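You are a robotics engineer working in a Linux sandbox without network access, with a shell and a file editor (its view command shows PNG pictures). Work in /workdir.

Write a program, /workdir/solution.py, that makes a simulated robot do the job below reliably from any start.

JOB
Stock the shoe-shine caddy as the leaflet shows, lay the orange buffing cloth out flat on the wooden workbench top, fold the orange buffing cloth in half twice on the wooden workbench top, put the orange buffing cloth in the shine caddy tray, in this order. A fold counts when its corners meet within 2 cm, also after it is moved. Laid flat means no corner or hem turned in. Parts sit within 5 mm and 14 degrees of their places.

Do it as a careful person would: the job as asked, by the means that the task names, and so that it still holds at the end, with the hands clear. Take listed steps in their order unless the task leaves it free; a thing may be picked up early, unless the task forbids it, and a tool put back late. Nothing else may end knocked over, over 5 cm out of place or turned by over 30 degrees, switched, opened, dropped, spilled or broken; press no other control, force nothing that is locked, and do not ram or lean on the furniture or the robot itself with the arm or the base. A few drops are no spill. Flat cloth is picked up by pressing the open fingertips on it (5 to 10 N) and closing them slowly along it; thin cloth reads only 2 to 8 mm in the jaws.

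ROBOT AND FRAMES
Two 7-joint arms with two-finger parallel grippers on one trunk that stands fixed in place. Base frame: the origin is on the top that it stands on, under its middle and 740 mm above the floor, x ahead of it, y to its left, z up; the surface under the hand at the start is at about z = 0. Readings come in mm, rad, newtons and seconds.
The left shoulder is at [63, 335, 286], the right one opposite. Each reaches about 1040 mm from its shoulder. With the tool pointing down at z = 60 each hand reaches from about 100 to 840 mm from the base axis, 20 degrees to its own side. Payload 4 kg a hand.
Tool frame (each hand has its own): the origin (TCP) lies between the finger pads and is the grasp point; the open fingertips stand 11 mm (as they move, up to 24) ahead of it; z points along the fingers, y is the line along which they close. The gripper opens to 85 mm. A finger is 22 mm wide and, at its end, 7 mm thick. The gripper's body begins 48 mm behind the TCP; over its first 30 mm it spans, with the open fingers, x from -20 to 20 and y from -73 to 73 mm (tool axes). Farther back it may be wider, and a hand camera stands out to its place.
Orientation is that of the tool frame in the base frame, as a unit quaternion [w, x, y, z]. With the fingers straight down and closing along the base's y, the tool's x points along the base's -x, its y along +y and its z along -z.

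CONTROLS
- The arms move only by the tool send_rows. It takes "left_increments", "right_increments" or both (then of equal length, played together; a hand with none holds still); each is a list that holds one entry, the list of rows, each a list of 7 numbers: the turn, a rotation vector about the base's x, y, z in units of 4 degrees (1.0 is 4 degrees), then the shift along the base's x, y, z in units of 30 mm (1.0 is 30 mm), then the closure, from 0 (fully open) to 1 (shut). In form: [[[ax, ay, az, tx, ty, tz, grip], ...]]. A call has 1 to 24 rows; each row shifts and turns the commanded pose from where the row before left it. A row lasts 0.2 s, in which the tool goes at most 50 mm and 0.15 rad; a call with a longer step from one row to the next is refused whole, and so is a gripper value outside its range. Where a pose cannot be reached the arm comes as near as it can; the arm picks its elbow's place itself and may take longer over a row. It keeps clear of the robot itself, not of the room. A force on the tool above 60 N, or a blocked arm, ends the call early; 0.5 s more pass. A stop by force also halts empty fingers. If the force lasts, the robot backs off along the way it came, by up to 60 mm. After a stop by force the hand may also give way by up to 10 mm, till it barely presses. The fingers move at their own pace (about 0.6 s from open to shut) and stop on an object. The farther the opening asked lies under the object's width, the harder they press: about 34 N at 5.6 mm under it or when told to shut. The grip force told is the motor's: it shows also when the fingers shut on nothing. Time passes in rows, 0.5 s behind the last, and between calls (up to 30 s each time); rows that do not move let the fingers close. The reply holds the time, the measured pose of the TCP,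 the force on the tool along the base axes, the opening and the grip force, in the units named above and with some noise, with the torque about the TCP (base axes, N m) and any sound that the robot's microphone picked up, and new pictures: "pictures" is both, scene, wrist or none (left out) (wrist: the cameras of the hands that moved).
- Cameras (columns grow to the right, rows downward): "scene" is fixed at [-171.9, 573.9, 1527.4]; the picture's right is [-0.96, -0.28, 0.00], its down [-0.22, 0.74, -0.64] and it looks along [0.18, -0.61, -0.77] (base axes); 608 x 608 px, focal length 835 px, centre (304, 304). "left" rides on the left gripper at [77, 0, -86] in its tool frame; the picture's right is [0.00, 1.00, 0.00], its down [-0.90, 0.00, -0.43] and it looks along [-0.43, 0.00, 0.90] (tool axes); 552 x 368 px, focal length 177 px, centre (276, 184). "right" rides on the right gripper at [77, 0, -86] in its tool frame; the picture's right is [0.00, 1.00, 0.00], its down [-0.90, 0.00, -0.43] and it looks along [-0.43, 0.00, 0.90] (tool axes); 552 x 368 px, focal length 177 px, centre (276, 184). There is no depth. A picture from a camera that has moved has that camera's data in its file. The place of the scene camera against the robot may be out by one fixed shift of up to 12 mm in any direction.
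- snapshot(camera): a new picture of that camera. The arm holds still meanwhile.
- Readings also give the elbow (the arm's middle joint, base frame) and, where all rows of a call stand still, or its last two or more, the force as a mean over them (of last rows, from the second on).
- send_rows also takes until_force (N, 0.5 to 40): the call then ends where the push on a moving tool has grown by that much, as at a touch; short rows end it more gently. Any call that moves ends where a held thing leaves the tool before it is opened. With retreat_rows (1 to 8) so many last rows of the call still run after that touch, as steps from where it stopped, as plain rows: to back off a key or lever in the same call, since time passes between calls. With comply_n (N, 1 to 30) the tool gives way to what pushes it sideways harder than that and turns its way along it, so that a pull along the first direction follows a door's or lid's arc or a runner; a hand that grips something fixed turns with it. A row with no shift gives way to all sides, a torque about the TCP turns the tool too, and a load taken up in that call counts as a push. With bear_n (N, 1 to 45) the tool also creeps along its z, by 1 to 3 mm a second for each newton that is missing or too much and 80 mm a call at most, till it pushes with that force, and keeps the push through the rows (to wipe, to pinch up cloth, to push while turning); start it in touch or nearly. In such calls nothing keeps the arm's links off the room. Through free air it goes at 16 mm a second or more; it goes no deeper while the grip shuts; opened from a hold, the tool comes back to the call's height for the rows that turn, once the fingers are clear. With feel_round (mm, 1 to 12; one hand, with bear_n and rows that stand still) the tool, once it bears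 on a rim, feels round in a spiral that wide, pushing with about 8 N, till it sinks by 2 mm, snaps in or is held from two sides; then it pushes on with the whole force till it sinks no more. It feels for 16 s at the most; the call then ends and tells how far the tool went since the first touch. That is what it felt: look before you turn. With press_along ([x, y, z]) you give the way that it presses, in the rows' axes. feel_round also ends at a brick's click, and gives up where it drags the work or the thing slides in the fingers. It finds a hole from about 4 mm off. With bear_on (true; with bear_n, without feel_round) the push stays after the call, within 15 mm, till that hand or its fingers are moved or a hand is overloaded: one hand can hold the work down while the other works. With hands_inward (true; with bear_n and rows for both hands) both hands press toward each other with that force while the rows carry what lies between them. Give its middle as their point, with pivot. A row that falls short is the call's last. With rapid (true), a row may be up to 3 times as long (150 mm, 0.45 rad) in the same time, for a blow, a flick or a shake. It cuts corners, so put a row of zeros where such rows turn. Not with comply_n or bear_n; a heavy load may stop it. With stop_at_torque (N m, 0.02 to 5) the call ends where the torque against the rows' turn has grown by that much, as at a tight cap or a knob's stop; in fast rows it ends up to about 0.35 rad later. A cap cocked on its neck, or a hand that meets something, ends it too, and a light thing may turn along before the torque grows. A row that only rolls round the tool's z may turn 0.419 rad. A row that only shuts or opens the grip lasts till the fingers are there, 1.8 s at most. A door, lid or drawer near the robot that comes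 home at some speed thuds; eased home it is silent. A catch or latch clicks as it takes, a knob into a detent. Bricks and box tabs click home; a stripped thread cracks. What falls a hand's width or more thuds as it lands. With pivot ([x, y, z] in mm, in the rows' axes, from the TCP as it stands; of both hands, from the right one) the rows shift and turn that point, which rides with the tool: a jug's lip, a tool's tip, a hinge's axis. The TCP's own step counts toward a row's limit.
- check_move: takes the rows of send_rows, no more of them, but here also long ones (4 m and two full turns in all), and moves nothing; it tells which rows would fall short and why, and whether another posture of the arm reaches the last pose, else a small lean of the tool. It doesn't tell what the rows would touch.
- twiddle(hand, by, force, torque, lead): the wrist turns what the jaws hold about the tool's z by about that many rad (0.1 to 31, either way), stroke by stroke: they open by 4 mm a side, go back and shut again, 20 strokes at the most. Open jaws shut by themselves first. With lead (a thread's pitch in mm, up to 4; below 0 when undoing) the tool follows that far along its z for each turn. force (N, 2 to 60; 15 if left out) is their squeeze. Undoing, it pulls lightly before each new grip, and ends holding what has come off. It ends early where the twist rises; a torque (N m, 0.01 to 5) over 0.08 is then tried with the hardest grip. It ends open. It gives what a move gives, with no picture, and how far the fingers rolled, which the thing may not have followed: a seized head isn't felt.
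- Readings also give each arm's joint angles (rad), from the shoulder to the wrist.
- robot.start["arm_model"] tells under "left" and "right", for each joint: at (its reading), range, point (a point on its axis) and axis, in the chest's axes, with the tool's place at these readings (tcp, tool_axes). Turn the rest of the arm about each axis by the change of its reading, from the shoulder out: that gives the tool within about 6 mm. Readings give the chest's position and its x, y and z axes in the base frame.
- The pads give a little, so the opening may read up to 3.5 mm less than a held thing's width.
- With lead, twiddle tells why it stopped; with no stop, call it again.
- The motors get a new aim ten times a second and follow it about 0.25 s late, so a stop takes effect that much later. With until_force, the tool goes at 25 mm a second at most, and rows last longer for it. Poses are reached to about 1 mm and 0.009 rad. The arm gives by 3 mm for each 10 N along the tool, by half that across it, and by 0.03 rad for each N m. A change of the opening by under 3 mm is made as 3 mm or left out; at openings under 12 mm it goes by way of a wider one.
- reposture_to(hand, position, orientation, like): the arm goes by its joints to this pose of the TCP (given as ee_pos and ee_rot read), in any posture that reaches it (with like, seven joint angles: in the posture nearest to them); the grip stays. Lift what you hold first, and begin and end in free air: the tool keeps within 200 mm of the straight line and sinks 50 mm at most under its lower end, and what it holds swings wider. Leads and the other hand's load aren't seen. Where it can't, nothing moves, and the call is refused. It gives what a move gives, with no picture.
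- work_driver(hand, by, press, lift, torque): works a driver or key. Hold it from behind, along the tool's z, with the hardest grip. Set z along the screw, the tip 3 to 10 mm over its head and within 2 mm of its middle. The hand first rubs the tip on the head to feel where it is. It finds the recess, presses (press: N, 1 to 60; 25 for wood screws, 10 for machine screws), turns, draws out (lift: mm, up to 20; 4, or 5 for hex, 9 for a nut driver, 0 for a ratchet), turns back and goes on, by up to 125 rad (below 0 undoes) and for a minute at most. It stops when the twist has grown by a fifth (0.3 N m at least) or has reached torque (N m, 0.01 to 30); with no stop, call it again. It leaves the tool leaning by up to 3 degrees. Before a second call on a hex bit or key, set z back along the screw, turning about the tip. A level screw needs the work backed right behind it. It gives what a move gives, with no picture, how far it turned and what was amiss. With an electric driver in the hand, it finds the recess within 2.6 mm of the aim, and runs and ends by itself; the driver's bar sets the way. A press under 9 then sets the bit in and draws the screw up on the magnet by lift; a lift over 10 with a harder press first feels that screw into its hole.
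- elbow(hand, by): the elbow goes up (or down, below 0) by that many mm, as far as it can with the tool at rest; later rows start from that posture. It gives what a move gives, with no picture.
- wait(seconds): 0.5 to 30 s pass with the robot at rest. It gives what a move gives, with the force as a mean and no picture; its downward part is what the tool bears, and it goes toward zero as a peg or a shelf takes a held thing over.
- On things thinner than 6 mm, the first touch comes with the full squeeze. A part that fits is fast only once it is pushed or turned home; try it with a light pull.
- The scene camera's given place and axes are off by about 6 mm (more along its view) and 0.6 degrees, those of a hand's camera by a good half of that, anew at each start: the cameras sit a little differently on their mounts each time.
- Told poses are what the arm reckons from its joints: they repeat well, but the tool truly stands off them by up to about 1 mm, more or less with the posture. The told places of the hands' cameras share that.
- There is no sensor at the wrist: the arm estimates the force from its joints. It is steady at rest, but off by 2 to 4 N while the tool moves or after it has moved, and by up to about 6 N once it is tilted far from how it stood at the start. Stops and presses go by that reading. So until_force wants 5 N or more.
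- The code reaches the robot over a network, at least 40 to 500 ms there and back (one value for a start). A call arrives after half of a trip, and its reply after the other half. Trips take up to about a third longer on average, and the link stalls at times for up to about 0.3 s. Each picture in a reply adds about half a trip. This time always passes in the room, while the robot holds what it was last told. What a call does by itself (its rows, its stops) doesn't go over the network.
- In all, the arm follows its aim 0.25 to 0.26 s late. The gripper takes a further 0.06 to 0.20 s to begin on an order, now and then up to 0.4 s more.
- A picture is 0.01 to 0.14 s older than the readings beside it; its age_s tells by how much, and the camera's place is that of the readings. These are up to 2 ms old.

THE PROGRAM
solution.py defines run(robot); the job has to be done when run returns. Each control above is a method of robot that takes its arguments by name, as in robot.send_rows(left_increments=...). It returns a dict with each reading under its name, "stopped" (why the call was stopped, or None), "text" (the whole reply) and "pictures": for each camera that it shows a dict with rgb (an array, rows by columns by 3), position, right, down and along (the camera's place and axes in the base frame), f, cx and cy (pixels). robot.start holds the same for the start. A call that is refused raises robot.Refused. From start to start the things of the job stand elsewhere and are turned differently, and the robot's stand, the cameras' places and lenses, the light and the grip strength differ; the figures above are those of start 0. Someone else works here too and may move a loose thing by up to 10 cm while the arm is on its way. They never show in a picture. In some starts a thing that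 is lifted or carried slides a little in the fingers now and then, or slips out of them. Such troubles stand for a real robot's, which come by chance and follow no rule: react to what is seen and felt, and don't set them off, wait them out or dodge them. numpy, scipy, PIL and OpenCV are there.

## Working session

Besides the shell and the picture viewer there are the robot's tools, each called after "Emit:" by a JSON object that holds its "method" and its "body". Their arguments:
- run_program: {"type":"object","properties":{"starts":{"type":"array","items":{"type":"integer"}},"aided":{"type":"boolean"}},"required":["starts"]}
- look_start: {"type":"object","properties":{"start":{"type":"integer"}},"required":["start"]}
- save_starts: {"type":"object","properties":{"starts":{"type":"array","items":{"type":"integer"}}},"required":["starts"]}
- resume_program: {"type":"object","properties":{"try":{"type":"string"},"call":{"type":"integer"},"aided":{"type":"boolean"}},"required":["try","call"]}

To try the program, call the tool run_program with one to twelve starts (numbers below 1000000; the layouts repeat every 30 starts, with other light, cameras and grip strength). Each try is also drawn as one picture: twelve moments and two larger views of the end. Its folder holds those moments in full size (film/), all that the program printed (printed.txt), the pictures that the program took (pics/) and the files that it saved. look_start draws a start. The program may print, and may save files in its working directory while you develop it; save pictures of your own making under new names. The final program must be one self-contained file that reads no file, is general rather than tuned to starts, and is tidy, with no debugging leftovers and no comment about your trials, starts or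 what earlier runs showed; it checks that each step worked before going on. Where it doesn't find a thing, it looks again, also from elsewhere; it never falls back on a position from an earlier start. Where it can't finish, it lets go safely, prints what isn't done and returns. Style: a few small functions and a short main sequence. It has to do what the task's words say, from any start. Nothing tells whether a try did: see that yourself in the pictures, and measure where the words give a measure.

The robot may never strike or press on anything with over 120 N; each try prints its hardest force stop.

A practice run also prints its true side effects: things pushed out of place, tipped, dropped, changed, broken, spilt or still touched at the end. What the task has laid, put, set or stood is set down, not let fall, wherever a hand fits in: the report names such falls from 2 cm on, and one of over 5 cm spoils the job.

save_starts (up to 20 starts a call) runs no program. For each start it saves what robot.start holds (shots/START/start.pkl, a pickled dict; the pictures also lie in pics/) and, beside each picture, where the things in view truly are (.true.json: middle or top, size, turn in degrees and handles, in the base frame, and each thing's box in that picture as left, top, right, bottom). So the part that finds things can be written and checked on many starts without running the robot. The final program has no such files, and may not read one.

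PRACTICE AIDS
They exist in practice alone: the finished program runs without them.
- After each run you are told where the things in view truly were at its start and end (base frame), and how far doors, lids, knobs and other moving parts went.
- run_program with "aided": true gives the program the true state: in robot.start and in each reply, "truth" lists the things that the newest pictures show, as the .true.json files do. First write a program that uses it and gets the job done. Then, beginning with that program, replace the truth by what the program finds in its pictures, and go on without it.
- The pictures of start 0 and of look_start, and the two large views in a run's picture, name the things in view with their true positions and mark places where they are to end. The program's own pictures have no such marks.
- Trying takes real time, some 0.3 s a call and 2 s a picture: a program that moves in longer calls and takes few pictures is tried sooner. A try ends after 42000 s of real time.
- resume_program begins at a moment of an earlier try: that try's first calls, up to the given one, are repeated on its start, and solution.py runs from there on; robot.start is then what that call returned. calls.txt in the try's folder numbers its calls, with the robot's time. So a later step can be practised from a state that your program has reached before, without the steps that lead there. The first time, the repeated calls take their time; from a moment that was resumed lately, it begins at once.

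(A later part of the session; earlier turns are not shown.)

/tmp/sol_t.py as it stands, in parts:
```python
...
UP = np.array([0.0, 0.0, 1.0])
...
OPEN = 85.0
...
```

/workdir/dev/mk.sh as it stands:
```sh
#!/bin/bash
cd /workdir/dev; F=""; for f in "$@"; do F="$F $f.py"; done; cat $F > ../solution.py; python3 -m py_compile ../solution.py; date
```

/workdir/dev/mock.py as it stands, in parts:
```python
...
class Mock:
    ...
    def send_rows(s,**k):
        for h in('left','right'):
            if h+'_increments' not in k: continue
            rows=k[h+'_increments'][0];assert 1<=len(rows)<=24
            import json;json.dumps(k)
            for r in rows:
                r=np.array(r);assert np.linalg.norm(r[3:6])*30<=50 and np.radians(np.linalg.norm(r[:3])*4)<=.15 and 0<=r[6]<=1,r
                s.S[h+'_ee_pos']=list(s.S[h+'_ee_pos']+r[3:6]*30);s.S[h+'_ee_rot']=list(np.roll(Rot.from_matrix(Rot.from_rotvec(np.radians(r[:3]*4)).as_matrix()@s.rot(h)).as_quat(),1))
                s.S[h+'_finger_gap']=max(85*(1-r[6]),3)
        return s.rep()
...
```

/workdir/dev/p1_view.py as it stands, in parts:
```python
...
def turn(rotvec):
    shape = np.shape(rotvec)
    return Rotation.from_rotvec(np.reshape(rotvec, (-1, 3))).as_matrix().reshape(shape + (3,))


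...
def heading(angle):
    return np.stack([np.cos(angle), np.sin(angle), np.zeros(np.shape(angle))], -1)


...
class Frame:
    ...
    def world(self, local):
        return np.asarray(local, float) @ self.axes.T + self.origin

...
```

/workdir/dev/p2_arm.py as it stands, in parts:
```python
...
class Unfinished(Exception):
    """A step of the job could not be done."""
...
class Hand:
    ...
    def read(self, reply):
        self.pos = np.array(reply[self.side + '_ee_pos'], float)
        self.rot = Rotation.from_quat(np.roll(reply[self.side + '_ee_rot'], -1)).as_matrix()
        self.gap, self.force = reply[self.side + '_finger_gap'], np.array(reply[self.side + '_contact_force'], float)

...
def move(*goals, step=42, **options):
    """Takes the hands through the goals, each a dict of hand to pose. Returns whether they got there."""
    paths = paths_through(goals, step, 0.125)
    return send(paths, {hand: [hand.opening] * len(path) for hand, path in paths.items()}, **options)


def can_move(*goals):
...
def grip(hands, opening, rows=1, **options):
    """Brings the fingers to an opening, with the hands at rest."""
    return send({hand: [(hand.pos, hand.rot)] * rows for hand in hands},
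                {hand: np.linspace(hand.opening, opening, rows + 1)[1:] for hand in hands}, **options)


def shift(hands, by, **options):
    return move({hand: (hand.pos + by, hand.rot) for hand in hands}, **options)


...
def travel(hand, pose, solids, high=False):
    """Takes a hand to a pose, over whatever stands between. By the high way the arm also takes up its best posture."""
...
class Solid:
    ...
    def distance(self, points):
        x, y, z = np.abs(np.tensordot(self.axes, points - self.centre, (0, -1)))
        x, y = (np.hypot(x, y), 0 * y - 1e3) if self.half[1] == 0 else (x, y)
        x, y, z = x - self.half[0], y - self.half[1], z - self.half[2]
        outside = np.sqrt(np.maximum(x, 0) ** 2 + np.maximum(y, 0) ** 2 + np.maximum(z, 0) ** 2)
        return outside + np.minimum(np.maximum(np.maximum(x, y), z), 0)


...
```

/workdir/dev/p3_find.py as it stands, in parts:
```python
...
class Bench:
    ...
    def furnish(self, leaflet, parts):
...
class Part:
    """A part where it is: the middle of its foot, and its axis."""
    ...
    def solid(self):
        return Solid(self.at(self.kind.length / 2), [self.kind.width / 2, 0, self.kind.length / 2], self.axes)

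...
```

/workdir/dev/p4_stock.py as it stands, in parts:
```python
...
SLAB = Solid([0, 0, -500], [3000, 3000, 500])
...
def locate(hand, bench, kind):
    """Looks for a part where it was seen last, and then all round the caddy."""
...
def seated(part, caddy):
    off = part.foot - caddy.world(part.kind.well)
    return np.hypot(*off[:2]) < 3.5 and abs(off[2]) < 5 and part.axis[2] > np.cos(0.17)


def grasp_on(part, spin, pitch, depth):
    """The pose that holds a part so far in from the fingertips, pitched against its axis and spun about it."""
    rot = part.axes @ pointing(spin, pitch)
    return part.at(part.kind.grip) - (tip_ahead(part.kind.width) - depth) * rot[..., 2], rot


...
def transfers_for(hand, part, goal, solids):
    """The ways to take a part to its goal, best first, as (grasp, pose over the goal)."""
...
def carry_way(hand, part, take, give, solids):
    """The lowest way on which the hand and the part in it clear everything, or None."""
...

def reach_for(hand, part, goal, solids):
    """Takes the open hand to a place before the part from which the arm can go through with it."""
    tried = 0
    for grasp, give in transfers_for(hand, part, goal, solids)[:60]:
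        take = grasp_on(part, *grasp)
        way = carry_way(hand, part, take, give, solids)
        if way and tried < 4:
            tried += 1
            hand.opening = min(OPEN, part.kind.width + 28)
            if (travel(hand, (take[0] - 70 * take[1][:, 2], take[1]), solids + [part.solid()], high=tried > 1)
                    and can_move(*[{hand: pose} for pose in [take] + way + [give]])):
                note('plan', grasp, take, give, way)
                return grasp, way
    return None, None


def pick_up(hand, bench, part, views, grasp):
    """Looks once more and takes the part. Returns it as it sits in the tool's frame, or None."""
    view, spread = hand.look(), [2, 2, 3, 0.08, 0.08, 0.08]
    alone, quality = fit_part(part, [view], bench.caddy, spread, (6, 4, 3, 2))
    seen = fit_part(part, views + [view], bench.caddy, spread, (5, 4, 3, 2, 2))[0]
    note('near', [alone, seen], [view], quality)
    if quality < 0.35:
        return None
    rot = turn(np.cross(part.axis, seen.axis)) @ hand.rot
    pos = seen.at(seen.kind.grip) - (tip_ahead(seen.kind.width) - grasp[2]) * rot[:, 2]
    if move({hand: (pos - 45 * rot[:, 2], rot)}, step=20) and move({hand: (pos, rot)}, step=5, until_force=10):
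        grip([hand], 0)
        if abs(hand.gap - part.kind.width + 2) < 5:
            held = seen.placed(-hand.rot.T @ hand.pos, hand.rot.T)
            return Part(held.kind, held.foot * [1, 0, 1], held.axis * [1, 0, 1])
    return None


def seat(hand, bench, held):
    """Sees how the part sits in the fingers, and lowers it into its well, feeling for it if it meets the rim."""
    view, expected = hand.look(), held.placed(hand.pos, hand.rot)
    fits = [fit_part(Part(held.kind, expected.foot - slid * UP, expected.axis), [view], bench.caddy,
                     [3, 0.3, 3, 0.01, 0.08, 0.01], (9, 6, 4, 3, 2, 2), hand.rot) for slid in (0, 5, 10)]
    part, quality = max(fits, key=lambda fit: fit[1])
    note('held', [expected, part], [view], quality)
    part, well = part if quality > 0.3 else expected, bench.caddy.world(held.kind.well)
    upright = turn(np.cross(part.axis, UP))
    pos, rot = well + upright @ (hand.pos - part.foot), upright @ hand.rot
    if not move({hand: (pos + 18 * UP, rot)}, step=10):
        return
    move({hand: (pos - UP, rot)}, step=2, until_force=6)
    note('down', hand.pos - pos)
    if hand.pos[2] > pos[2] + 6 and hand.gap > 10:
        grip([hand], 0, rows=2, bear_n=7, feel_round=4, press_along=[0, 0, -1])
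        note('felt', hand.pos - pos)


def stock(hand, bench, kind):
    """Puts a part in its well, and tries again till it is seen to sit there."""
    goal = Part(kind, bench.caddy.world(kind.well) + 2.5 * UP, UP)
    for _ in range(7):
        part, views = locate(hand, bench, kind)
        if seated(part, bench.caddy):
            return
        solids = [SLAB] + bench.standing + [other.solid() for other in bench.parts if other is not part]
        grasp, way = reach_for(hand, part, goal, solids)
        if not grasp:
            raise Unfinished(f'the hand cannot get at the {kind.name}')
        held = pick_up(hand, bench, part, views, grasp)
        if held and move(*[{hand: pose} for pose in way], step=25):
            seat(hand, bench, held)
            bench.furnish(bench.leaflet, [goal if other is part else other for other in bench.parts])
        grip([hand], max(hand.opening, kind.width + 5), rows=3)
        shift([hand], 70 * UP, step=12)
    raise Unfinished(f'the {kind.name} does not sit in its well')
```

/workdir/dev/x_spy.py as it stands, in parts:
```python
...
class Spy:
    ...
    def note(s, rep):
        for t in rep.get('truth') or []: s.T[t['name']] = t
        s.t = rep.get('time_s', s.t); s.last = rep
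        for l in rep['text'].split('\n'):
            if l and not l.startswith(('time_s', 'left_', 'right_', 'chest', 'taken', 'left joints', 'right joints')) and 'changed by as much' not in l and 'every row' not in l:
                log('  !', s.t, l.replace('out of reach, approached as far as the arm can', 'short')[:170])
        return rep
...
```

```bash
cd /workdir; python3 - <<'E'
s=open('dev/p4_stock.py').read()
s=s.replace("def seat(hand, bench, held):","def seat(hand, bench, held, goal):")
s=s.replace("and lowers it into its well, feeling for it if it meets the rim.","and lowers it to its goal, feeling for the well if it meets the rim.")
s=s.replace("""    part, well = part if quality > 0.3 else expected, bench.caddy.world(held.kind.well)
    upright = turn(np.cross(part.axis, UP))
    pos, rot = well + upright @ (hand.pos - part.foot), upright @ hand.rot
""","""    part = part if quality > 0.3 else expected
    righted = turn(np.cross(part.axis, goal.axis))
    pos, rot = goal.foot - SHY * UP + righted @ (hand.pos - part.foot), righted @ hand.rot
""")
s=s.replace("SPINS = ","SHY = 2.5  # a part is planned to stand so far over what it is set on\nSPINS = ")
a=s.index("def stock(")
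s=s[:a]+'''def lay_bys(hand, bench, goal, solids):
    """Free places behind the caddy where a part can be put down and from which it can be taken to its goal."""
    kind, places = goal.kind, []
    for (u, z), v in product(((172, 12), (300, 0)), (-100, 0, 100)):
        for axis in [UP] if kind.flat else heading(bench.caddy.yaw + np.radians([120, 180, 240])):
            middle = bench.caddy.world([u, v, z + SHY + min(kind.width, kind.length) / 2])
            place = Part(kind, middle - kind.length / 2 * axis, axis)
            if all(part.solid().distance(middle) > 65 for part in bench.parts):
                places.append((len(transfers_for(hand, place, goal, solids)), place))
    return [place for count, place in sorted(places, key=lambda place: -place[0])[:4] if count]


def stock(hand, bench, kind):
    """Puts a part in its well, by way of another place if need be, and goes on till it is seen to sit there."""
    well = Part(kind, bench.caddy.world(kind.well) + SHY * UP, UP)
    for _ in range(8):
        part, views = locate(hand, bench, kind)
        if seated(part, bench.caddy):
            return
        others = [other for other in bench.parts if other is not part]
        solids = [SLAB] + bench.standing + [other.solid() for other in others]
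        plan = reach_for(hand, part, [well], solids) or reach_for(hand, part, lay_bys(hand, bench, well, solids), solids)
        if not plan:
            raise Unfinished(f'the hand cannot get at the {kind.name}')
        grasp, way, goal = plan
        held = pick_up(hand, bench, part, views, grasp)
        if held and move(*[{hand: pose} for pose in way], step=25):
            seat(hand, bench, held, goal)
            bench.furnish(bench.leaflet, others + [goal])
        grip([hand], max(hand.opening, kind.width + 5), rows=3)
        shift([hand], 70 * UP, step=12)
    raise Unfinished(f'the {kind.name} does not sit in its well')
'''
a=s.index("def reach_for(");b=s.index("def pick_up(")
s=s[:a]+'''def reach_for(hand, part, goals, solids):
    """Takes the open hand before the part, so that the arm can bring it to one of the goals. Returns the plan."""
    for goal in goals:
        tried = 0
        for grasp, give in transfers_for(hand, part, goal, solids)[:60]:
            take = grasp_on(part, *grasp)
            way = tried < 4 and carry_way(hand, part, take, give, solids)
            if way:
                tried, hand.opening = tried + 1, min(OPEN, part.kind.width + 28)
                if (travel(hand, (take[0] - 70 * take[1][:, 2], take[1]), solids + [part.solid()], high=tried > 1)
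                        and can_move(*[{hand: pose} for pose in [take] + way + [give]])):
                    note('plan', grasp, take, give, way)
                    return grasp, way, goal
    return None


'''+s[b:]
open('dev/p4_stock.py','w').write(s)
E
cat > dev/mks.sh <<'E'
#!/bin/bash
cd /workdir/dev; ./mk.sh p0_head p1_view p2_arm p3_find p4_stock x_spy x_stock
E
chmod +x dev/mks.sh; dev/mks.sh; sed -i "s/s.S\[h+'_finger_gap'\]=max(85\*(1-r\[6\]),3)/s.S[h+'_finger_gap']=max(85*(1-r[6]),float(os.environ.get('GAP',3)))/" dev/mock.py; GAP=53 python3 dev/mock.py 1; cat /tmp/mock/log.txt | cut -c1-200 | head -30
```

```text
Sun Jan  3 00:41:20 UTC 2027
calls 45 cpu 11
survey 17 ([-0.2, -0.8], -0.1) ([-3.0, -1.1], -1.1) [-5.7, 2.4, 2.4]
parts 21 ('bla', [1.9, 4.7, 25.6], 25, 0) ('tan', [3.7, 6.8, 5.0], 22, 0) ('bot', [0.1, 7.3, 32.4], 2, 0) ('dau', [-299.3, 184.0, 56.0], 3, 86) 
close 25 ('bla', [-6.9, 6.2, -11.3], 27, 0) 
 plan 26 [130, -30] 2 take z [0.0, -0.0, -1.0] give z [0.5, 0.2, -0.9] y [0.3, -0.9, 0.0] high 203
near 26 ('bla', [-7.1, 5.2, -12.1], 28, 0) ('bla', [-7.2, 5.8, -10.8], 27, 0) [23.2]
close 32 ('bla', [-6.4, 1.2, -11.4], 19, 0) 
 plan 33 [100, 30] 2 take z [0.1, 0.3, -0.9] give z [0.5, 0.2, -0.9] y [-0.3, 0.9, 0.0] high 203
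near 33 ('bla', [-2.7, 0.3, -14.5], 17, 0) ('bla', [-6.9, 0.8, -12.5], 18, 0) [52.4]
held 37 ('bla', [26.6, 266.5, 41.2], 0, 0) ('bla', [27.3, 266.7, 39.6], 2, 0) [20.9]
  down 39 [0.0, 0.0, -1.0]
close 45 ('bla', [24.2, 273.7, -7.1], 18, 0) 
Traceback (most recent call last):
  File "/workdir/solution.py", line 983, in run
    for kind in KINDS: stock(hands[1], bench, kind)
                       ~~~~~^^^^^^^^^^^^^^^^^^^^^^^
  File "/workdir/solution.py", line 924, in stock
    raise Unfinished(f'the hand cannot get at the {kind.name}')
<run_path>.Unfinished: the hand cannot get at the black tin
```

Emit:
{"method": "run_program", "body": {"starts": [0,1,2,3,6,8,12,14,18,23,25,29], "aided": true}}

```text
start 0: the program ran to its end; ended at 275 s after 142 calls; force stops 0; side effects: none; picture: runs/038_start0/film.png
truly, at the start (base frame, mm): black polish tin middle [50.0, -776.0, 21.0], turned -118.0 degrees; tan polish tin middle [200.0, -712.0, 24.0], turned -90.0 degrees; leather cream bottle middle [117.0, -712.0, 48.0], turned -90.0 degrees; polish dauber middle [282.0, -753.0, 55.0], turned -126.0 degrees; orange buffing cloth middle [165.0, -146.0, 23.0], its own corners [[127.0, -121.0, 1.0], [72.0, -190.0, 13.0], [191.0, -102.0, 31.0], [194.0, -26.0, 1.0]], 22% lying open; wooden workbench top top [340.0, -340.0, 0.0], turned -90.0 degrees; shine caddy tray top [181.0, -535.0, 18.0], turned -90.0 degrees; shining board middle [145.0, -590.0, 6.0], turned -90.0 degrees; blue work t-shirt middle [482.0, 143.0, 44.0], its own corners (two of the hem, then the upper outer ends) [[388.0, 135.0, 4.0], [492.0, 161.0, 2.0], [401.0, 14.0, 12.0], [413.0, 202.0, 1.0]], the middle of its top edge [592.0, 111.0, 4.0], 12% lying open; wooden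 shine caddy middle [145.0, -535.0, 28.0], turned -90.0 degrees; caddy leaflet middle [479.0, -377.0, 133.0], turned -105.0 degrees
truly, at the end (base frame, mm): black polish tin middle [36.0, -460.0, 30.0], turned -6.0 degrees; tan polish tin middle [36.0, -526.0, 30.0], turned -160.0 degrees; leather cream bottle middle [34.0, -580.0, 54.0], turned -99.0 degrees; polish dauber middle [34.0, -621.0, 61.0], turned -177.0 degrees; orange buffing cloth middle [165.0, -146.0, 23.0], its own corners [[127.0, -121.0, 1.0], [72.0, -190.0, 13.0], [191.0, -102.0, 31.0], [194.0, -26.0, 1.0]], 22% lying open; wooden workbench top top [340.0, -340.0, 0.0], turned -90.0 degrees; shine caddy tray top [181.0, -535.0, 18.0], turned -90.0 degrees; shining board middle [145.0, -590.0, 6.0], turned -90.0 degrees; wooden shine caddy middle [145.0, -535.0, 28.0], turned -90.0 degrees; blue work t-shirt middle [482.0, 143.0, 44.0], its own corners (two of the hem, then the upper outer ends) [[388.0, 135.0, 4.0], [492.0, 161.0, 2.0], [401.0, 14.0, 12.0], [413.0, 202.0, 1.0]], the middle of its top edge [592.0, 111.0, 4.0], 12% lying open

start 1: the program ran to its end; ended at 72 s after 41 calls; force stops 0; side effects: none; picture: runs/038_start1/film.png
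truly, at the start (base frame, mm): black polish tin middle [8.0, -728.0, 24.0], turned -45.0 degrees; tan polish tin middle [93.0, -728.0, 24.0], turned 13.0 degrees; leather cream bottle middle [110.0, -807.0, 36.0], turned 30.0 degrees; polish dauber middle [343.0, -722.0, 13.0], turned 95.0 degrees; orange buffing cloth middle [244.0, -180.0, 19.0], its own corners [[196.0, -141.0, 1.0], [143.0, -215.0, 11.0], [290.0, -169.0, 1.0], [268.0, -67.0, 2.0]], 23% lying open; wooden workbench top top [340.0, -340.0, 0.0], turned -90.0 degrees; shine caddy tray top [181.0, -535.0, 18.0], turned -90.0 degrees; caddy leaflet middle [500.0, -375.0, 133.0], turned -94.0 degrees; blue work t-shirt middle [482.0, 143.0, 44.0], its own corners (two of the hem, then the upper outer ends) [[388.0, 135.0, 4.0], [492.0, 162.0, 2.0], [401.0, 14.0, 12.0], [413.0, 202.0, 1.0]], the middle of its top edge [592.0, 111.0, 4.0], 12% lying open; wooden shine caddy middle [145.0, -535.0, 28.0], turned -90.0 degrees; shining board middle [145.0, -590.0, 6.0], turned -90.0 degrees
truly, at the end (base frame, mm): black polish tin middle [8.0, -728.0, 24.0], turned -45.0 degrees; tan polish tin middle [93.0, -728.0, 24.0], turned 13.0 degrees; leather cream bottle middle [110.0, -807.0, 36.0], turned 30.0 degrees; polish dauber middle [343.0, -722.0, 13.0], turned 95.0 degrees; orange buffing cloth middle [244.0, -180.0, 19.0], its own corners [[196.0, -141.0, 1.0], [143.0, -215.0, 11.0], [290.0, -169.0, 1.0], [268.0, -67.0, 2.0]], 23% lying open; wooden workbench top top [340.0, -340.0, 0.0], turned -90.0 degrees; shine caddy tray top [181.0, -535.0, 18.0], turned -90.0 degrees; shining board middle [145.0, -590.0, 6.0], turned -90.0 degrees; wooden shine caddy middle [145.0, -535.0, 28.0],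 turned -90.0 degrees; blue work t-shirt middle [482.0, 143.0, 44.0], its own corners (two of the hem, then the upper outer ends) [[388.0, 135.0, 4.0], [492.0, 162.0, 2.0], [401.0, 14.0, 12.0], [413.0, 202.0, 1.0]], the middle of its top edge [592.0, 111.0, 4.0], 12% lying open

start 2: the program ran to its end; ended at 141 s after 69 calls; force stops 0; side effects: none; picture: runs/038_start2/film.png
truly, at the start (base frame, mm): black polish tin middle [435.0, -764.0, 24.0], turned -63.0 degrees; tan polish tin middle [516.0, -690.0, 24.0], turned -40.0 degrees; leather cream bottle middle [631.0, -751.0, 18.0], turned -137.0 degrees; polish dauber middle [668.0, -535.0, 13.0], turned -27.0 degrees; orange buffing cloth middle [213.0, -203.0, 18.0], its own corners [[165.0, -217.0, 1.0], [173.0, -308.0, 13.0], [218.0, -155.0, 10.0], [153.0, -101.0, 1.0]], 25% lying open; wooden workbench top top [410.0, -283.0, 0.0], turned -45.0 degrees; shine caddy tray top [436.0, -533.0, 18.0], turned -45.0 degrees; caddy leaflet middle [514.0, -210.0, 133.0], turned -30.0 degrees; wooden shine caddy middle [410.0, -558.0, 28.0], turned -45.0 degrees; shining board middle [449.0, -597.0, 6.0], turned -45.0 degrees
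truly, at the end (base frame, mm): black polish tin middle [278.0, -584.0, 30.0], turned -122.0 degrees; tan polish tin middle [516.0, -690.0, 24.0], turned -40.0 degrees; leather cream bottle middle [631.0, -751.0, 18.0], turned -137.0 degrees; polish dauber middle [668.0, -535.0, 13.0], turned -27.0 degrees; orange buffing cloth middle [213.0, -203.0, 18.0], its own corners [[165.0, -217.0, 1.0], [173.0, -308.0, 13.0], [218.0, -155.0, 10.0], [153.0, -101.0, 1.0]], 25% lying open; wooden workbench top top [410.0, -283.0, 0.0], turned -45.0 degrees; shine caddy tray top [436.0, -533.0, 18.0], turned -45.0 degrees; caddy leaflet middle [514.0, -210.0, 133.0], turned -30.0 degrees; wooden shine caddy middle [410.0, -558.0, 28.0], turned -45.0 degrees; shining board middle [449.0, -597.0, 6.0], turned -45.0 degrees; blue work t-shirt middle [169.0, 159.0, 44.0], its own corners (two of the hem, then the upper outer ends) [[108.0, 87.0, 4.0], [163.0, 180.0, 2.0], [203.0, 11.0, 12.0], [78.0, 152.0, 1.0]], the middle of its top edge [270.0, 214.0, 4.0], 12% lying open

start 3: the program ran to its end; ended at 290 s after 163 calls; force stops 0; side effects: none; picture: runs/038_start3/film.png
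truly, at the start (base frame, mm): black polish tin middle [13.0, -775.0, 21.0], turned -149.0 degrees; tan polish tin middle [138.0, -784.0, 19.0], turned -27.0 degrees; leather cream bottle middle [117.0, -712.0, 48.0], turned -90.0 degrees; polish dauber middle [232.0, -752.0, 55.0], turned 76.0 degrees; orange buffing cloth middle [254.0, -198.0, 18.0], its own corners [[209.0, -168.0, 1.0], [153.0, -216.0, 11.0], [315.0, -170.0, 1.0], [297.0, -103.0, 2.0]], 22% lying open; wooden workbench top top [340.0, -340.0, 0.0], turned -90.0 degrees; shine caddy tray top [181.0, -535.0, 18.0], turned -90.0 degrees; caddy leaflet middle [442.0, -398.0, 133.0], turned -90.0 degrees; blue work t-shirt middle [482.0, 143.0, 44.0], its own corners (two of the hem, then the upper outer ends) [[388.0, 135.0, 4.0], [492.0, 161.0, 2.0], [401.0, 14.0, 12.0], [413.0, 202.0, 1.0]], the middle of its top edge [592.0, 111.0, 4.0], 12% lying open; wooden shine caddy middle [145.0, -535.0, 28.0], turned -90.0 degrees; shining board middle [145.0, -590.0, 6.0], turned -90.0 degrees
truly, at the end (base frame, mm): black polish tin middle [35.0, -460.0, 30.0], turned -37.0 degrees; tan polish tin middle [35.0, -524.0, 30.0], turned 103.0 degrees; leather cream bottle middle [34.0, -580.0, 54.0], turned -99.0 degrees; polish dauber middle [35.0, -621.0, 61.0], turned 25.0 degrees; orange buffing cloth middle [254.0, -198.0, 18.0], its own corners [[209.0, -168.0, 1.0], [153.0, -216.0, 11.0], [315.0, -170.0, 1.0], [297.0, -103.0, 2.0]], 22% lying open; wooden workbench top top [340.0, -340.0, 0.0], turned -90.0 degrees; shine caddy tray top [181.0, -535.0, 18.0], turned -90.0 degrees; shining board middle [145.0, -590.0, 6.0], turned -90.0 degrees; wooden shine caddy middle [145.0, -535.0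, 28.0], turned -90.0 degrees; blue work t-shirt middle [482.0, 143.0, 44.0], its own corners (two of the hem, then the upper outer ends) [[388.0, 135.0, 4.0], [492.0, 161.0, 2.0], [401.0, 14.0, 12.0], [413.0, 202.0, 1.0]], the middle of its top edge [592.0, 111.0, 4.0], 12% lying open

start 6: the program ran to its end; ended at 270 s after 143 calls; force stops 0; side effects: none; picture: runs/038_start6/film.png
truly, at the start (base frame, mm): black polish tin middle [494.0, -815.0, 21.0], turned 24.0 degrees; tan polish tin middle [602.0, -718.0, 19.0], turned -134.0 degrees; leather cream bottle middle [545.0, -688.0, 48.0], turned -138.0 degrees; polish dauber middle [649.0, -617.0, 55.0], turned 86.0 degrees; orange buffing cloth middle [173.0, -191.0, 18.0], its own corners [[116.0, -192.0, 1.0], [118.0, -275.0, 15.0], [204.0, -126.0, 1.0], [125.0, -85.0, 2.0]], 22% lying open; wooden workbench top top [410.0, -283.0, 0.0], turned -45.0 degrees; shine caddy tray top [436.0, -533.0, 18.0], turned -45.0 degrees; wooden shine caddy middle [410.0, -559.0, 28.0], turned -45.0 degrees; shining board middle [449.0, -598.0, 6.0], turned -45.0 degrees; caddy leaflet middle [523.0, -228.0, 133.0], turned -41.0 degrees; blue work t-shirt middle [169.0, 159.0, 44.0], its own corners (two of the hem, then the upper outer ends) [[108.0, 87.0, 4.0], [163.0, 180.0, 2.0], [203.0, 11.0, 12.0], [78.0, 152.0, 1.0]], the middle of its top edge [270.0, 214.0, 4.0], 12% lying open
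truly, at the end (base frame, mm): black polish tin middle [280.0, -584.0, 30.0], turned 65.0 degrees; tan polish tin middle [325.0, -630.0, 30.0], turned -97.0 degrees; leather cream bottle middle [364.0, -668.0, 54.0], turned -156.0 degrees; polish dauber middle [394.0, -698.0, 61.0], turned 66.0 degrees; orange buffing cloth middle [173.0, -191.0, 18.0], its own corners [[116.0, -192.0, 1.0], [118.0, -275.0, 15.0], [204.0, -126.0, 1.0], [125.0, -85.0, 2.0]], 22% lying open; wooden workbench top top [410.0, -283.0, 0.0], turned -45.0 degrees; shine caddy tray top [436.0, -533.0, 18.0], turned -45.0 degrees; shining board middle [449.0, -598.0, 6.0], turned -45.0 degrees; wooden shine caddy middle [410.0, -559.0, 28.0], turned -45.0 degrees; blue work t-shirt middle [169.0, 159.0, 44.0], its own corners (two of the hem, then the upper outer ends) [[108.0, 87.0, 4.0], [163.0, 180.0, 2.0], [203.0, 11.0, 12.0], [78.0, 152.0, 1.0]], the middle of its top edge [270.0, 214.0, 4.0], 12% lying open

start 8: the program ran to its end; ended at 88 s after 41 calls; force stops 0; side effects: none; picture: runs/038_start8/film.png
truly, at the start (base frame, mm): black polish tin middle [5.0, -698.0, 24.0], turned 142.0 degrees; tan polish tin middle [98.0, -798.0, 12.0], turned 63.0 degrees; leather cream bottle middle [93.0, -717.0, 48.0], turned 1.0 degrees; polish dauber middle [231.0, -811.0, 13.0], turned -1.0 degrees; orange buffing cloth middle [208.0, -179.0, 20.0], its own corners [[169.0, -154.0, 1.0], [117.0, -224.0, 10.0], [251.0, -134.0, 19.0], [269.0, -74.0, 10.0]], 20% lying open; wooden workbench top top [340.0, -340.0, 0.0], turned -90.0 degrees; shine caddy tray top [181.0, -535.0, 18.0], turned -90.0 degrees; caddy leaflet middle [429.0, -290.0, 133.0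], turned -90.0 degrees; blue work t-shirt middle [482.0, 143.0, 44.0], its own corners (two of the hem, then the upper outer ends) [[388.0, 135.0, 4.0], [492.0, 161.0, 2.0], [401.0, 14.0, 12.0], [413.0, 202.0, 1.0]], the middle of its top edge [592.0, 111.0, 4.0], 12% lying open; wooden shine caddy middle [145.0, -535.0, 28.0], turned -90.0 degrees; shining board middle [145.0, -590.0, 6.0], turned -90.0 degrees
truly, at the end (base frame, mm): black polish tin middle [5.0, -698.0, 24.0], turned 142.0 degrees; tan polish tin middle [98.0, -798.0, 12.0], turned 63.0 degrees; leather cream bottle middle [93.0, -717.0, 48.0], turned 1.0 degrees; polish dauber middle [231.0, -811.0, 13.0], turned -1.0 degrees; orange buffing cloth middle [208.0, -179.0, 20.0], its own corners [[169.0, -154.0, 1.0], [117.0, -224.0, 10.0], [251.0, -134.0, 19.0], [269.0, -74.0, 10.0]], 20% lying open; wooden workbench top top [340.0, -340.0, 0.0], turned -90.0 degrees; shine caddy tray top [181.0, -535.0, 18.0], turned -90.0 degrees; shining board middle [145.0, -590.0, 6.0], turned -90.0 degrees; wooden shine caddy middle [145.0, -535.0, 28.0], turned -90.0 degrees; blue work t-shirt middle [482.0, 143.0, 44.0], its own corners (two of the hem, then the upper outer ends) [[388.0, 135.0, 4.0], [492.0, 161.0, 2.0], [401.0, 14.0, 12.0], [413.0, 202.0, 1.0]], the middle of its top edge [592.0, 111.0, 4.0], 12% lying open

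start 12: the program ran to its end; ended at 292 s after 151 calls; force stops 0; side effects: none; picture: runs/038_start12/film.png
truly, at the start (base frame, mm): black polish tin middle [459.0, -760.0, 24.0], turned -45.0 degrees; tan polish tin middle [552.0, -648.0, 24.0], turned 9.0 degrees; leather cream bottle middle [560.0, -793.0, 36.0], turned -106.0 degrees; polish dauber middle [691.0, -554.0, 13.0], turned -67.0 degrees; orange buffing cloth middle [216.0, -225.0, 23.0], its own corners [[162.0, -225.0, 1.0], [163.0, -310.0, 12.0], [217.0, -160.0, 25.0], [189.0, -111.0, 1.0]], 21% lying open; wooden workbench top top [410.0, -283.0, 0.0], turned -45.0 degrees; shine caddy tray top [436.0, -533.0, 18.0], turned -45.0 degrees; caddy leaflet middle [441.0, -165.0, 133.0], turned -46.0 degrees; wooden shine caddy middle [410.0, -559.0, 28.0], turned -45.0 degrees; shining board middle [449.0, -598.0, 6.0], turned -45.0 degrees
truly, at the end (base frame, mm): black polish tin middle [280.0, -585.0, 30.0], turned -45.0 degrees; tan polish tin middle [325.0, -630.0, 30.0], turned -11.0 degrees; leather cream bottle middle [365.0, -668.0, 54.0], turned -106.0 degrees; polish dauber middle [691.0, -554.0, 13.0], turned -67.0 degrees; orange buffing cloth middle [216.0, -225.0, 23.0], its own corners [[162.0, -225.0, 1.0], [163.0, -310.0, 12.0], [217.0, -160.0, 25.0], [189.0, -111.0, 1.0]], 21% lying open; wooden workbench top top [410.0, -283.0, 0.0], turned -45.0 degrees; shine caddy tray top [436.0, -533.0, 18.0], turned -45.0 degrees; caddy leaflet middle [459.0, -151.0, 133.0], turned -40.0 degrees; wooden shine caddy middle [410.0, -559.0, 28.0], turned -45.0 degrees; shining board middle [449.0, -598.0, 6.0], turned -45.0 degrees; blue work t-shirt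 middle [169.0, 159.0, 44.0], its own corners (two of the hem, then the upper outer ends) [[108.0, 87.0, 4.0], [163.0, 180.0, 2.0], [203.0, 11.0, 12.0], [78.0, 152.0, 1.0]], the middle of its top edge [270.0, 214.0, 4.0], 12% lying open

start 14: the program ran to its end; ended at 413 s after 190 calls; force stops 0; side effects: none; picture: runs/038_start14/film.png
truly, at the start (base frame, mm): black polish tin middle [37.0, -775.0, 21.0], turned 145.0 degrees; tan polish tin middle [148.0, -704.0, 24.0], turned -91.0 degrees; leather cream bottle middle [178.0, -834.0, 18.0], turned -179.0 degrees; polish dauber middle [269.0, -810.0, 13.0], turned 177.0 degrees; orange buffing cloth middle [194.0, -175.0, 22.0], its own corners [[150.0, -146.0, 1.0], [88.0, -205.0, 17.0], [286.0, -167.0, 1.0], [268.0, -118.0, 1.0]], 23% lying open; wooden workbench top top [340.0, -340.0, 0.0], turned -90.0 degrees; blue work t-shirt middle [482.0, 143.0, 44.0], its own corners (two of the hem, then the upper outer ends) [[388.0, 135.0, 4.0], [492.0, 161.0, 2.0], [401.0, 14.0, 12.0], [413.0, 202.0, 1.0]], the middle of its top edge [592.0, 111.0, 4.0], 12% lying open; caddy leaflet middle [494.0, -370.0, 133.0], turned -85.0 degrees; wooden shine caddy middle [145.0, -535.0, 28.0], turned -90.0 degrees; shining board middle [145.0, -590.0, 6.0], turned -90.0 degrees
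truly, at the end (base frame, mm): black polish tin middle [34.0, -461.0, 30.0], turned -107.0 degrees; tan polish tin middle [34.0, -525.0, 30.0], turned -121.0 degrees; leather cream bottle middle [35.0, -579.0, 54.0], turned 55.0 degrees; polish dauber middle [34.0, -622.0, 61.0], turned 17.0 degrees; orange buffing cloth middle [194.0, -175.0, 22.0], its own corners [[150.0, -146.0, 1.0], [88.0, -205.0, 17.0], [286.0, -167.0, 1.0], [268.0, -118.0, 1.0]], 23% lying open; wooden workbench top top [340.0, -340.0, 0.0], turned -90.0 degrees; shine caddy tray top [181.0, -535.0, 18.0], turned -90.0 degrees; shining board middle [145.0, -590.0, 6.0], turned -90.0 degrees; wooden shine caddy middle [145.0, -535.0, 28.0], turned -90.0 degrees; blue work t-shirt middle [482.0, 143.0, 44.0], its own corners (two of the hem, then the upper outer ends) [[388.0, 135.0, 4.0], [492.0, 161.0, 2.0], [401.0, 14.0, 12.0], [413.0, 202.0, 1.0]], the middle of its top edge [592.0, 111.0, 4.0], 12% lying open

start 18: the program ran to its end; ended at 77 s after 41 calls; force stops 0; side effects: none; picture: runs/038_start18/film.png
truly, at the start (base frame, mm): black polish tin middle [-20.0, -729.0, 21.0], turned -40.0 degrees; tan polish tin middle [163.0, -695.0, 24.0], turned -104.0 degrees; leather cream bottle middle [128.0, -834.0, 18.0], turned 0.0 degrees; polish dauber middle [270.0, -712.0, 55.0], turned -90.0 degrees; orange buffing cloth middle [185.0, -99.0, 23.0], its own corners [[138.0, -50.0, 1.0], [86.0, -121.0, 24.0], [198.0, -61.0, 40.0], [239.0, 8.0, 10.0]], 20% lying open; wooden workbench top top [340.0, -340.0, 0.0], turned -90.0 degrees; shine caddy tray top [181.0, -535.0, 18.0], turned -90.0 degrees; caddy leaflet middle [471.0, -348.0, 133.0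], turned -101.0 degrees; blue work t-shirt middle [482.0, 143.0, 44.0], its own corners (two of the hem, then the upper outer ends) [[388.0, 135.0, 4.0], [492.0, 161.0, 2.0], [401.0, 14.0, 12.0], [413.0, 202.0, 1.0]], the middle of its top edge [592.0, 111.0, 4.0], 12% lying open; wooden shine caddy middle [145.0, -535.0, 28.0], turned -90.0 degrees
truly, at the end (base frame, mm): black polish tin middle [-20.0, -729.0, 21.0], turned -40.0 degrees; tan polish tin middle [163.0, -695.0, 24.0], turned -104.0 degrees; leather cream bottle middle [128.0, -834.0, 18.0], turned 0.0 degrees; polish dauber middle [270.0, -712.0, 55.0], turned -90.0 degrees; orange buffing cloth middle [185.0, -99.0, 23.0], its own corners [[138.0, -50.0, 1.0], [86.0, -121.0, 24.0], [198.0, -61.0, 40.0], [239.0, 8.0, 10.0]], 20% lying open; wooden workbench top top [340.0, -340.0, 0.0], turned -90.0 degrees; shine caddy tray top [181.0, -535.0, 18.0], turned -90.0 degrees; wooden shine caddy middle [145.0, -535.0, 28.0], turned -90.0 degrees; shining board middle [145.0, -590.0, 6.0], turned -90.0 degrees; blue work t-shirt middle [482.0, 143.0, 44.0], its own corners (two of the hem, then the upper outer ends) [[388.0, 135.0, 4.0], [492.0, 161.0, 2.0], [401.0, 14.0, 12.0], [413.0, 202.0, 1.0]], the middle of its top edge [592.0, 111.0, 4.0], 12% lying open

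start 23: the program ran to its end; ended at 263 s after 145 calls; force stops 0; side effects: none; picture: runs/038_start23/film.png
truly, at the start (base frame, mm): black polish tin middle [24.0, -762.0, 24.0], turned -157.0 degrees; tan polish tin middle [201.0, -781.0, 19.0], turned 30.0 degrees; leather cream bottle middle [147.0, -707.0, 48.0], turned -15.0 degrees; polish dauber middle [17.0, -689.0, 55.0], turned 66.0 degrees; orange buffing cloth middle [244.0, -181.0, 21.0], its own corners [[194.0, -132.0, 1.0], [141.0, -181.0, 27.0], [293.0, -160.0, 1.0], [307.0, -106.0, 7.0]], 22% lying open; wooden workbench top top [340.0, -340.0, 0.0], turned -90.0 degrees; shine caddy tray top [181.0, -535.0, 18.0], turned -90.0 degrees; blue work t-shirt middle [482.0, 143.0, 44.0], its own corners (two of the hem, then the upper outer ends) [[388.0, 135.0, 4.0], [492.0, 162.0, 2.0], [401.0, 14.0, 12.0], [413.0, 202.0, 1.0]], the middle of its top edge [592.0, 111.0, 4.0], 12% lying open; shining board middle [145.0, -590.0, 6.0], turned -90.0 degrees; wooden shine caddy middle [145.0, -535.0, 28.0], turned -90.0 degrees; caddy leaflet middle [452.0, -405.0, 133.0], turned -92.0 degrees
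truly, at the end (base frame, mm): black polish tin middle [35.0, -461.0, 30.0], turned 173.0 degrees; tan polish tin middle [37.0, -525.0, 30.0], turned -89.0 degrees; leather cream bottle middle [35.0, -580.0, 54.0], turned -28.0 degrees; polish dauber middle [35.0, -621.0, 61.0], turned 66.0 degrees; orange buffing cloth middle [244.0, -181.0, 21.0], its own corners [[194.0, -132.0, 1.0], [141.0, -181.0, 27.0], [293.0, -160.0, 1.0], [307.0, -106.0, 7.0]], 22% lying open; wooden workbench top top [340.0, -340.0, 0.0], turned -90.0 degrees; shine caddy tray top [181.0, -535.0, 18.0], turned -90.0 degrees; shining board middle [145.0, -590.0, 6.0], turned -90.0 degrees; wooden shine caddy middle [145.0, -535.0, 28.0], turned -90.0 degrees; blue work t-shirt middle [482.0, 143.0, 44.0], its own corners (two of the hem, then the upper outer ends) [[388.0, 135.0, 4.0], [492.0, 162.0, 2.0], [401.0, 14.0, 12.0], [413.0, 202.0, 1.0]], the middle of its top edge [592.0, 111.0, 4.0], 12% lying open

start 25: the program ran to its end; ended at 247 s after 128 calls; force stops 0; side effects: none; picture: runs/038_start25/film.png
truly, at the start (base frame, mm): black polish tin middle [6.0, -742.0, 24.0], turned -132.0 degrees; tan polish tin middle [199.0, -793.0, 12.0], turned 170.0 degrees; leather cream bottle middle [111.0, -835.0, 18.0], turned 177.0 degrees; polish dauber middle [345.0, -731.0, 13.0], turned -96.0 degrees; orange buffing cloth middle [136.0, -159.0, 20.0], its own corners [[95.0, -131.0, 1.0], [42.0, -197.0, 22.0], [196.0, -128.0, 15.0], [181.0, -57.0, 2.0]], 20% lying open; wooden workbench top top [340.0, -340.0, 0.0], turned -90.0 degrees; shine caddy tray top [181.0, -535.0, 18.0], turned -90.0 degrees; caddy leaflet middle [485.0, -408.0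, 133.0], turned -85.0 degrees; blue work t-shirt middle [482.0, 143.0, 44.0], its own corners (two of the hem, then the upper outer ends) [[388.0, 135.0, 4.0], [492.0, 162.0, 2.0], [401.0, 14.0, 12.0], [413.0, 202.0, 1.0]], the middle of its top edge [592.0, 111.0, 4.0], 12% lying open; wooden shine caddy middle [145.0, -535.0, 28.0], turned -90.0 degrees; shining board middle [145.0, -590.0, 6.0], turned -90.0 degrees
truly, at the end (base frame, mm): black polish tin middle [35.0, -459.0, 30.0], turned -151.0 degrees; tan polish tin middle [35.0, -524.0, 30.0], turned 130.0 degrees; leather cream bottle middle [183.0, -677.0, 30.0], turned -95.0 degrees; polish dauber middle [345.0, -731.0, 13.0], turned -96.0 degrees; orange buffing cloth middle [136.0, -159.0, 20.0], its own corners [[95.0, -131.0, 1.0], [42.0, -197.0, 22.0], [196.0, -128.0, 15.0], [181.0, -57.0, 2.0]], 20% lying open; wooden workbench top top [340.0, -340.0, 0.0], turned -90.0 degrees; shine caddy tray top [181.0, -535.0, 18.0], turned -90.0 degrees; shining board middle [145.0, -590.0, 6.0], turned -90.0 degrees; wooden shine caddy middle [145.0, -535.0, 28.0], turned -90.0 degrees; caddy leaflet middle [485.0, -408.0, 133.0], turned -85.0 degrees; blue work t-shirt middle [482.0, 143.0, 44.0], its own corners (two of the hem, then the upper outer ends) [[388.0, 135.0, 4.0], [492.0, 162.0, 2.0], [401.0, 14.0, 12.0], [413.0, 202.0, 1.0]], the middle of its top edge [592.0, 111.0, 4.0], 12% lying open

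start 29: the program ran to its end; ended at 278 s after 143 calls; force stops 0; side effects: none; picture: runs/038_start29/film.png
truly, at the start (base frame, mm): black polish tin middle [456.0, -797.0, 24.0], turned -75.0 degrees; tan polish tin middle [582.0, -745.0, 18.0], turned -108.0 degrees; leather cream bottle middle [613.0, -660.0, 48.0], turned -159.0 degrees; polish dauber middle [610.0, -571.0, 55.0], turned 130.0 degrees; orange buffing cloth middle [213.0, -196.0, 21.0], its own corners [[155.0, -193.0, 1.0], [152.0, -270.0, 18.0], [233.0, -142.0, 2.0], [204.0, -107.0, 1.0]], 22% lying open; wooden workbench top top [410.0, -283.0, 0.0], turned -45.0 degrees; shine caddy tray top [436.0, -533.0, 18.0], turned -45.0 degrees; caddy leaflet middle [520.0, -208.0, 133.0], turned -60.0 degrees; wooden shine caddy middle [410.0, -558.0, 28.0], turned -45.0 degrees; shining board middle [449.0, -597.0, 6.0], turned -45.0 degrees
truly, at the end (base frame, mm): black polish tin middle [280.0, -583.0, 30.0], turned -105.0 degrees; tan polish tin middle [326.0, -629.0, 30.0], turned -145.0 degrees; leather cream bottle middle [365.0, -667.0, 54.0], turned -179.0 degrees; polish dauber middle [395.0, -698.0, 61.0], turned 109.0 degrees; orange buffing cloth middle [213.0, -196.0, 21.0], its own corners [[155.0, -193.0, 1.0], [152.0, -270.0, 18.0], [233.0, -142.0, 2.0], [204.0, -107.0, 1.0]], 22% lying open; wooden workbench top top [410.0, -283.0, 0.0], turned -45.0 degrees; shine caddy tray top [436.0, -533.0, 18.0], turned -45.0 degrees; shining board middle [449.0, -597.0, 6.0], turned -45.0 degrees; wooden shine caddy middle [410.0, -558.0, 28.0], turned -45.0 degrees; blue work t-shirt middle [169.0, 159.0, 44.0], its own corners (two of the hem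, then the upper outer ends) [[108.0, 87.0, 4.0], [163.0, 180.0, 2.0], [203.0, 11.0, 12.0], [78.0, 152.0, 1.0]], the middle of its top edge [270.0, 214.0, 4.0], 12% lying open
```

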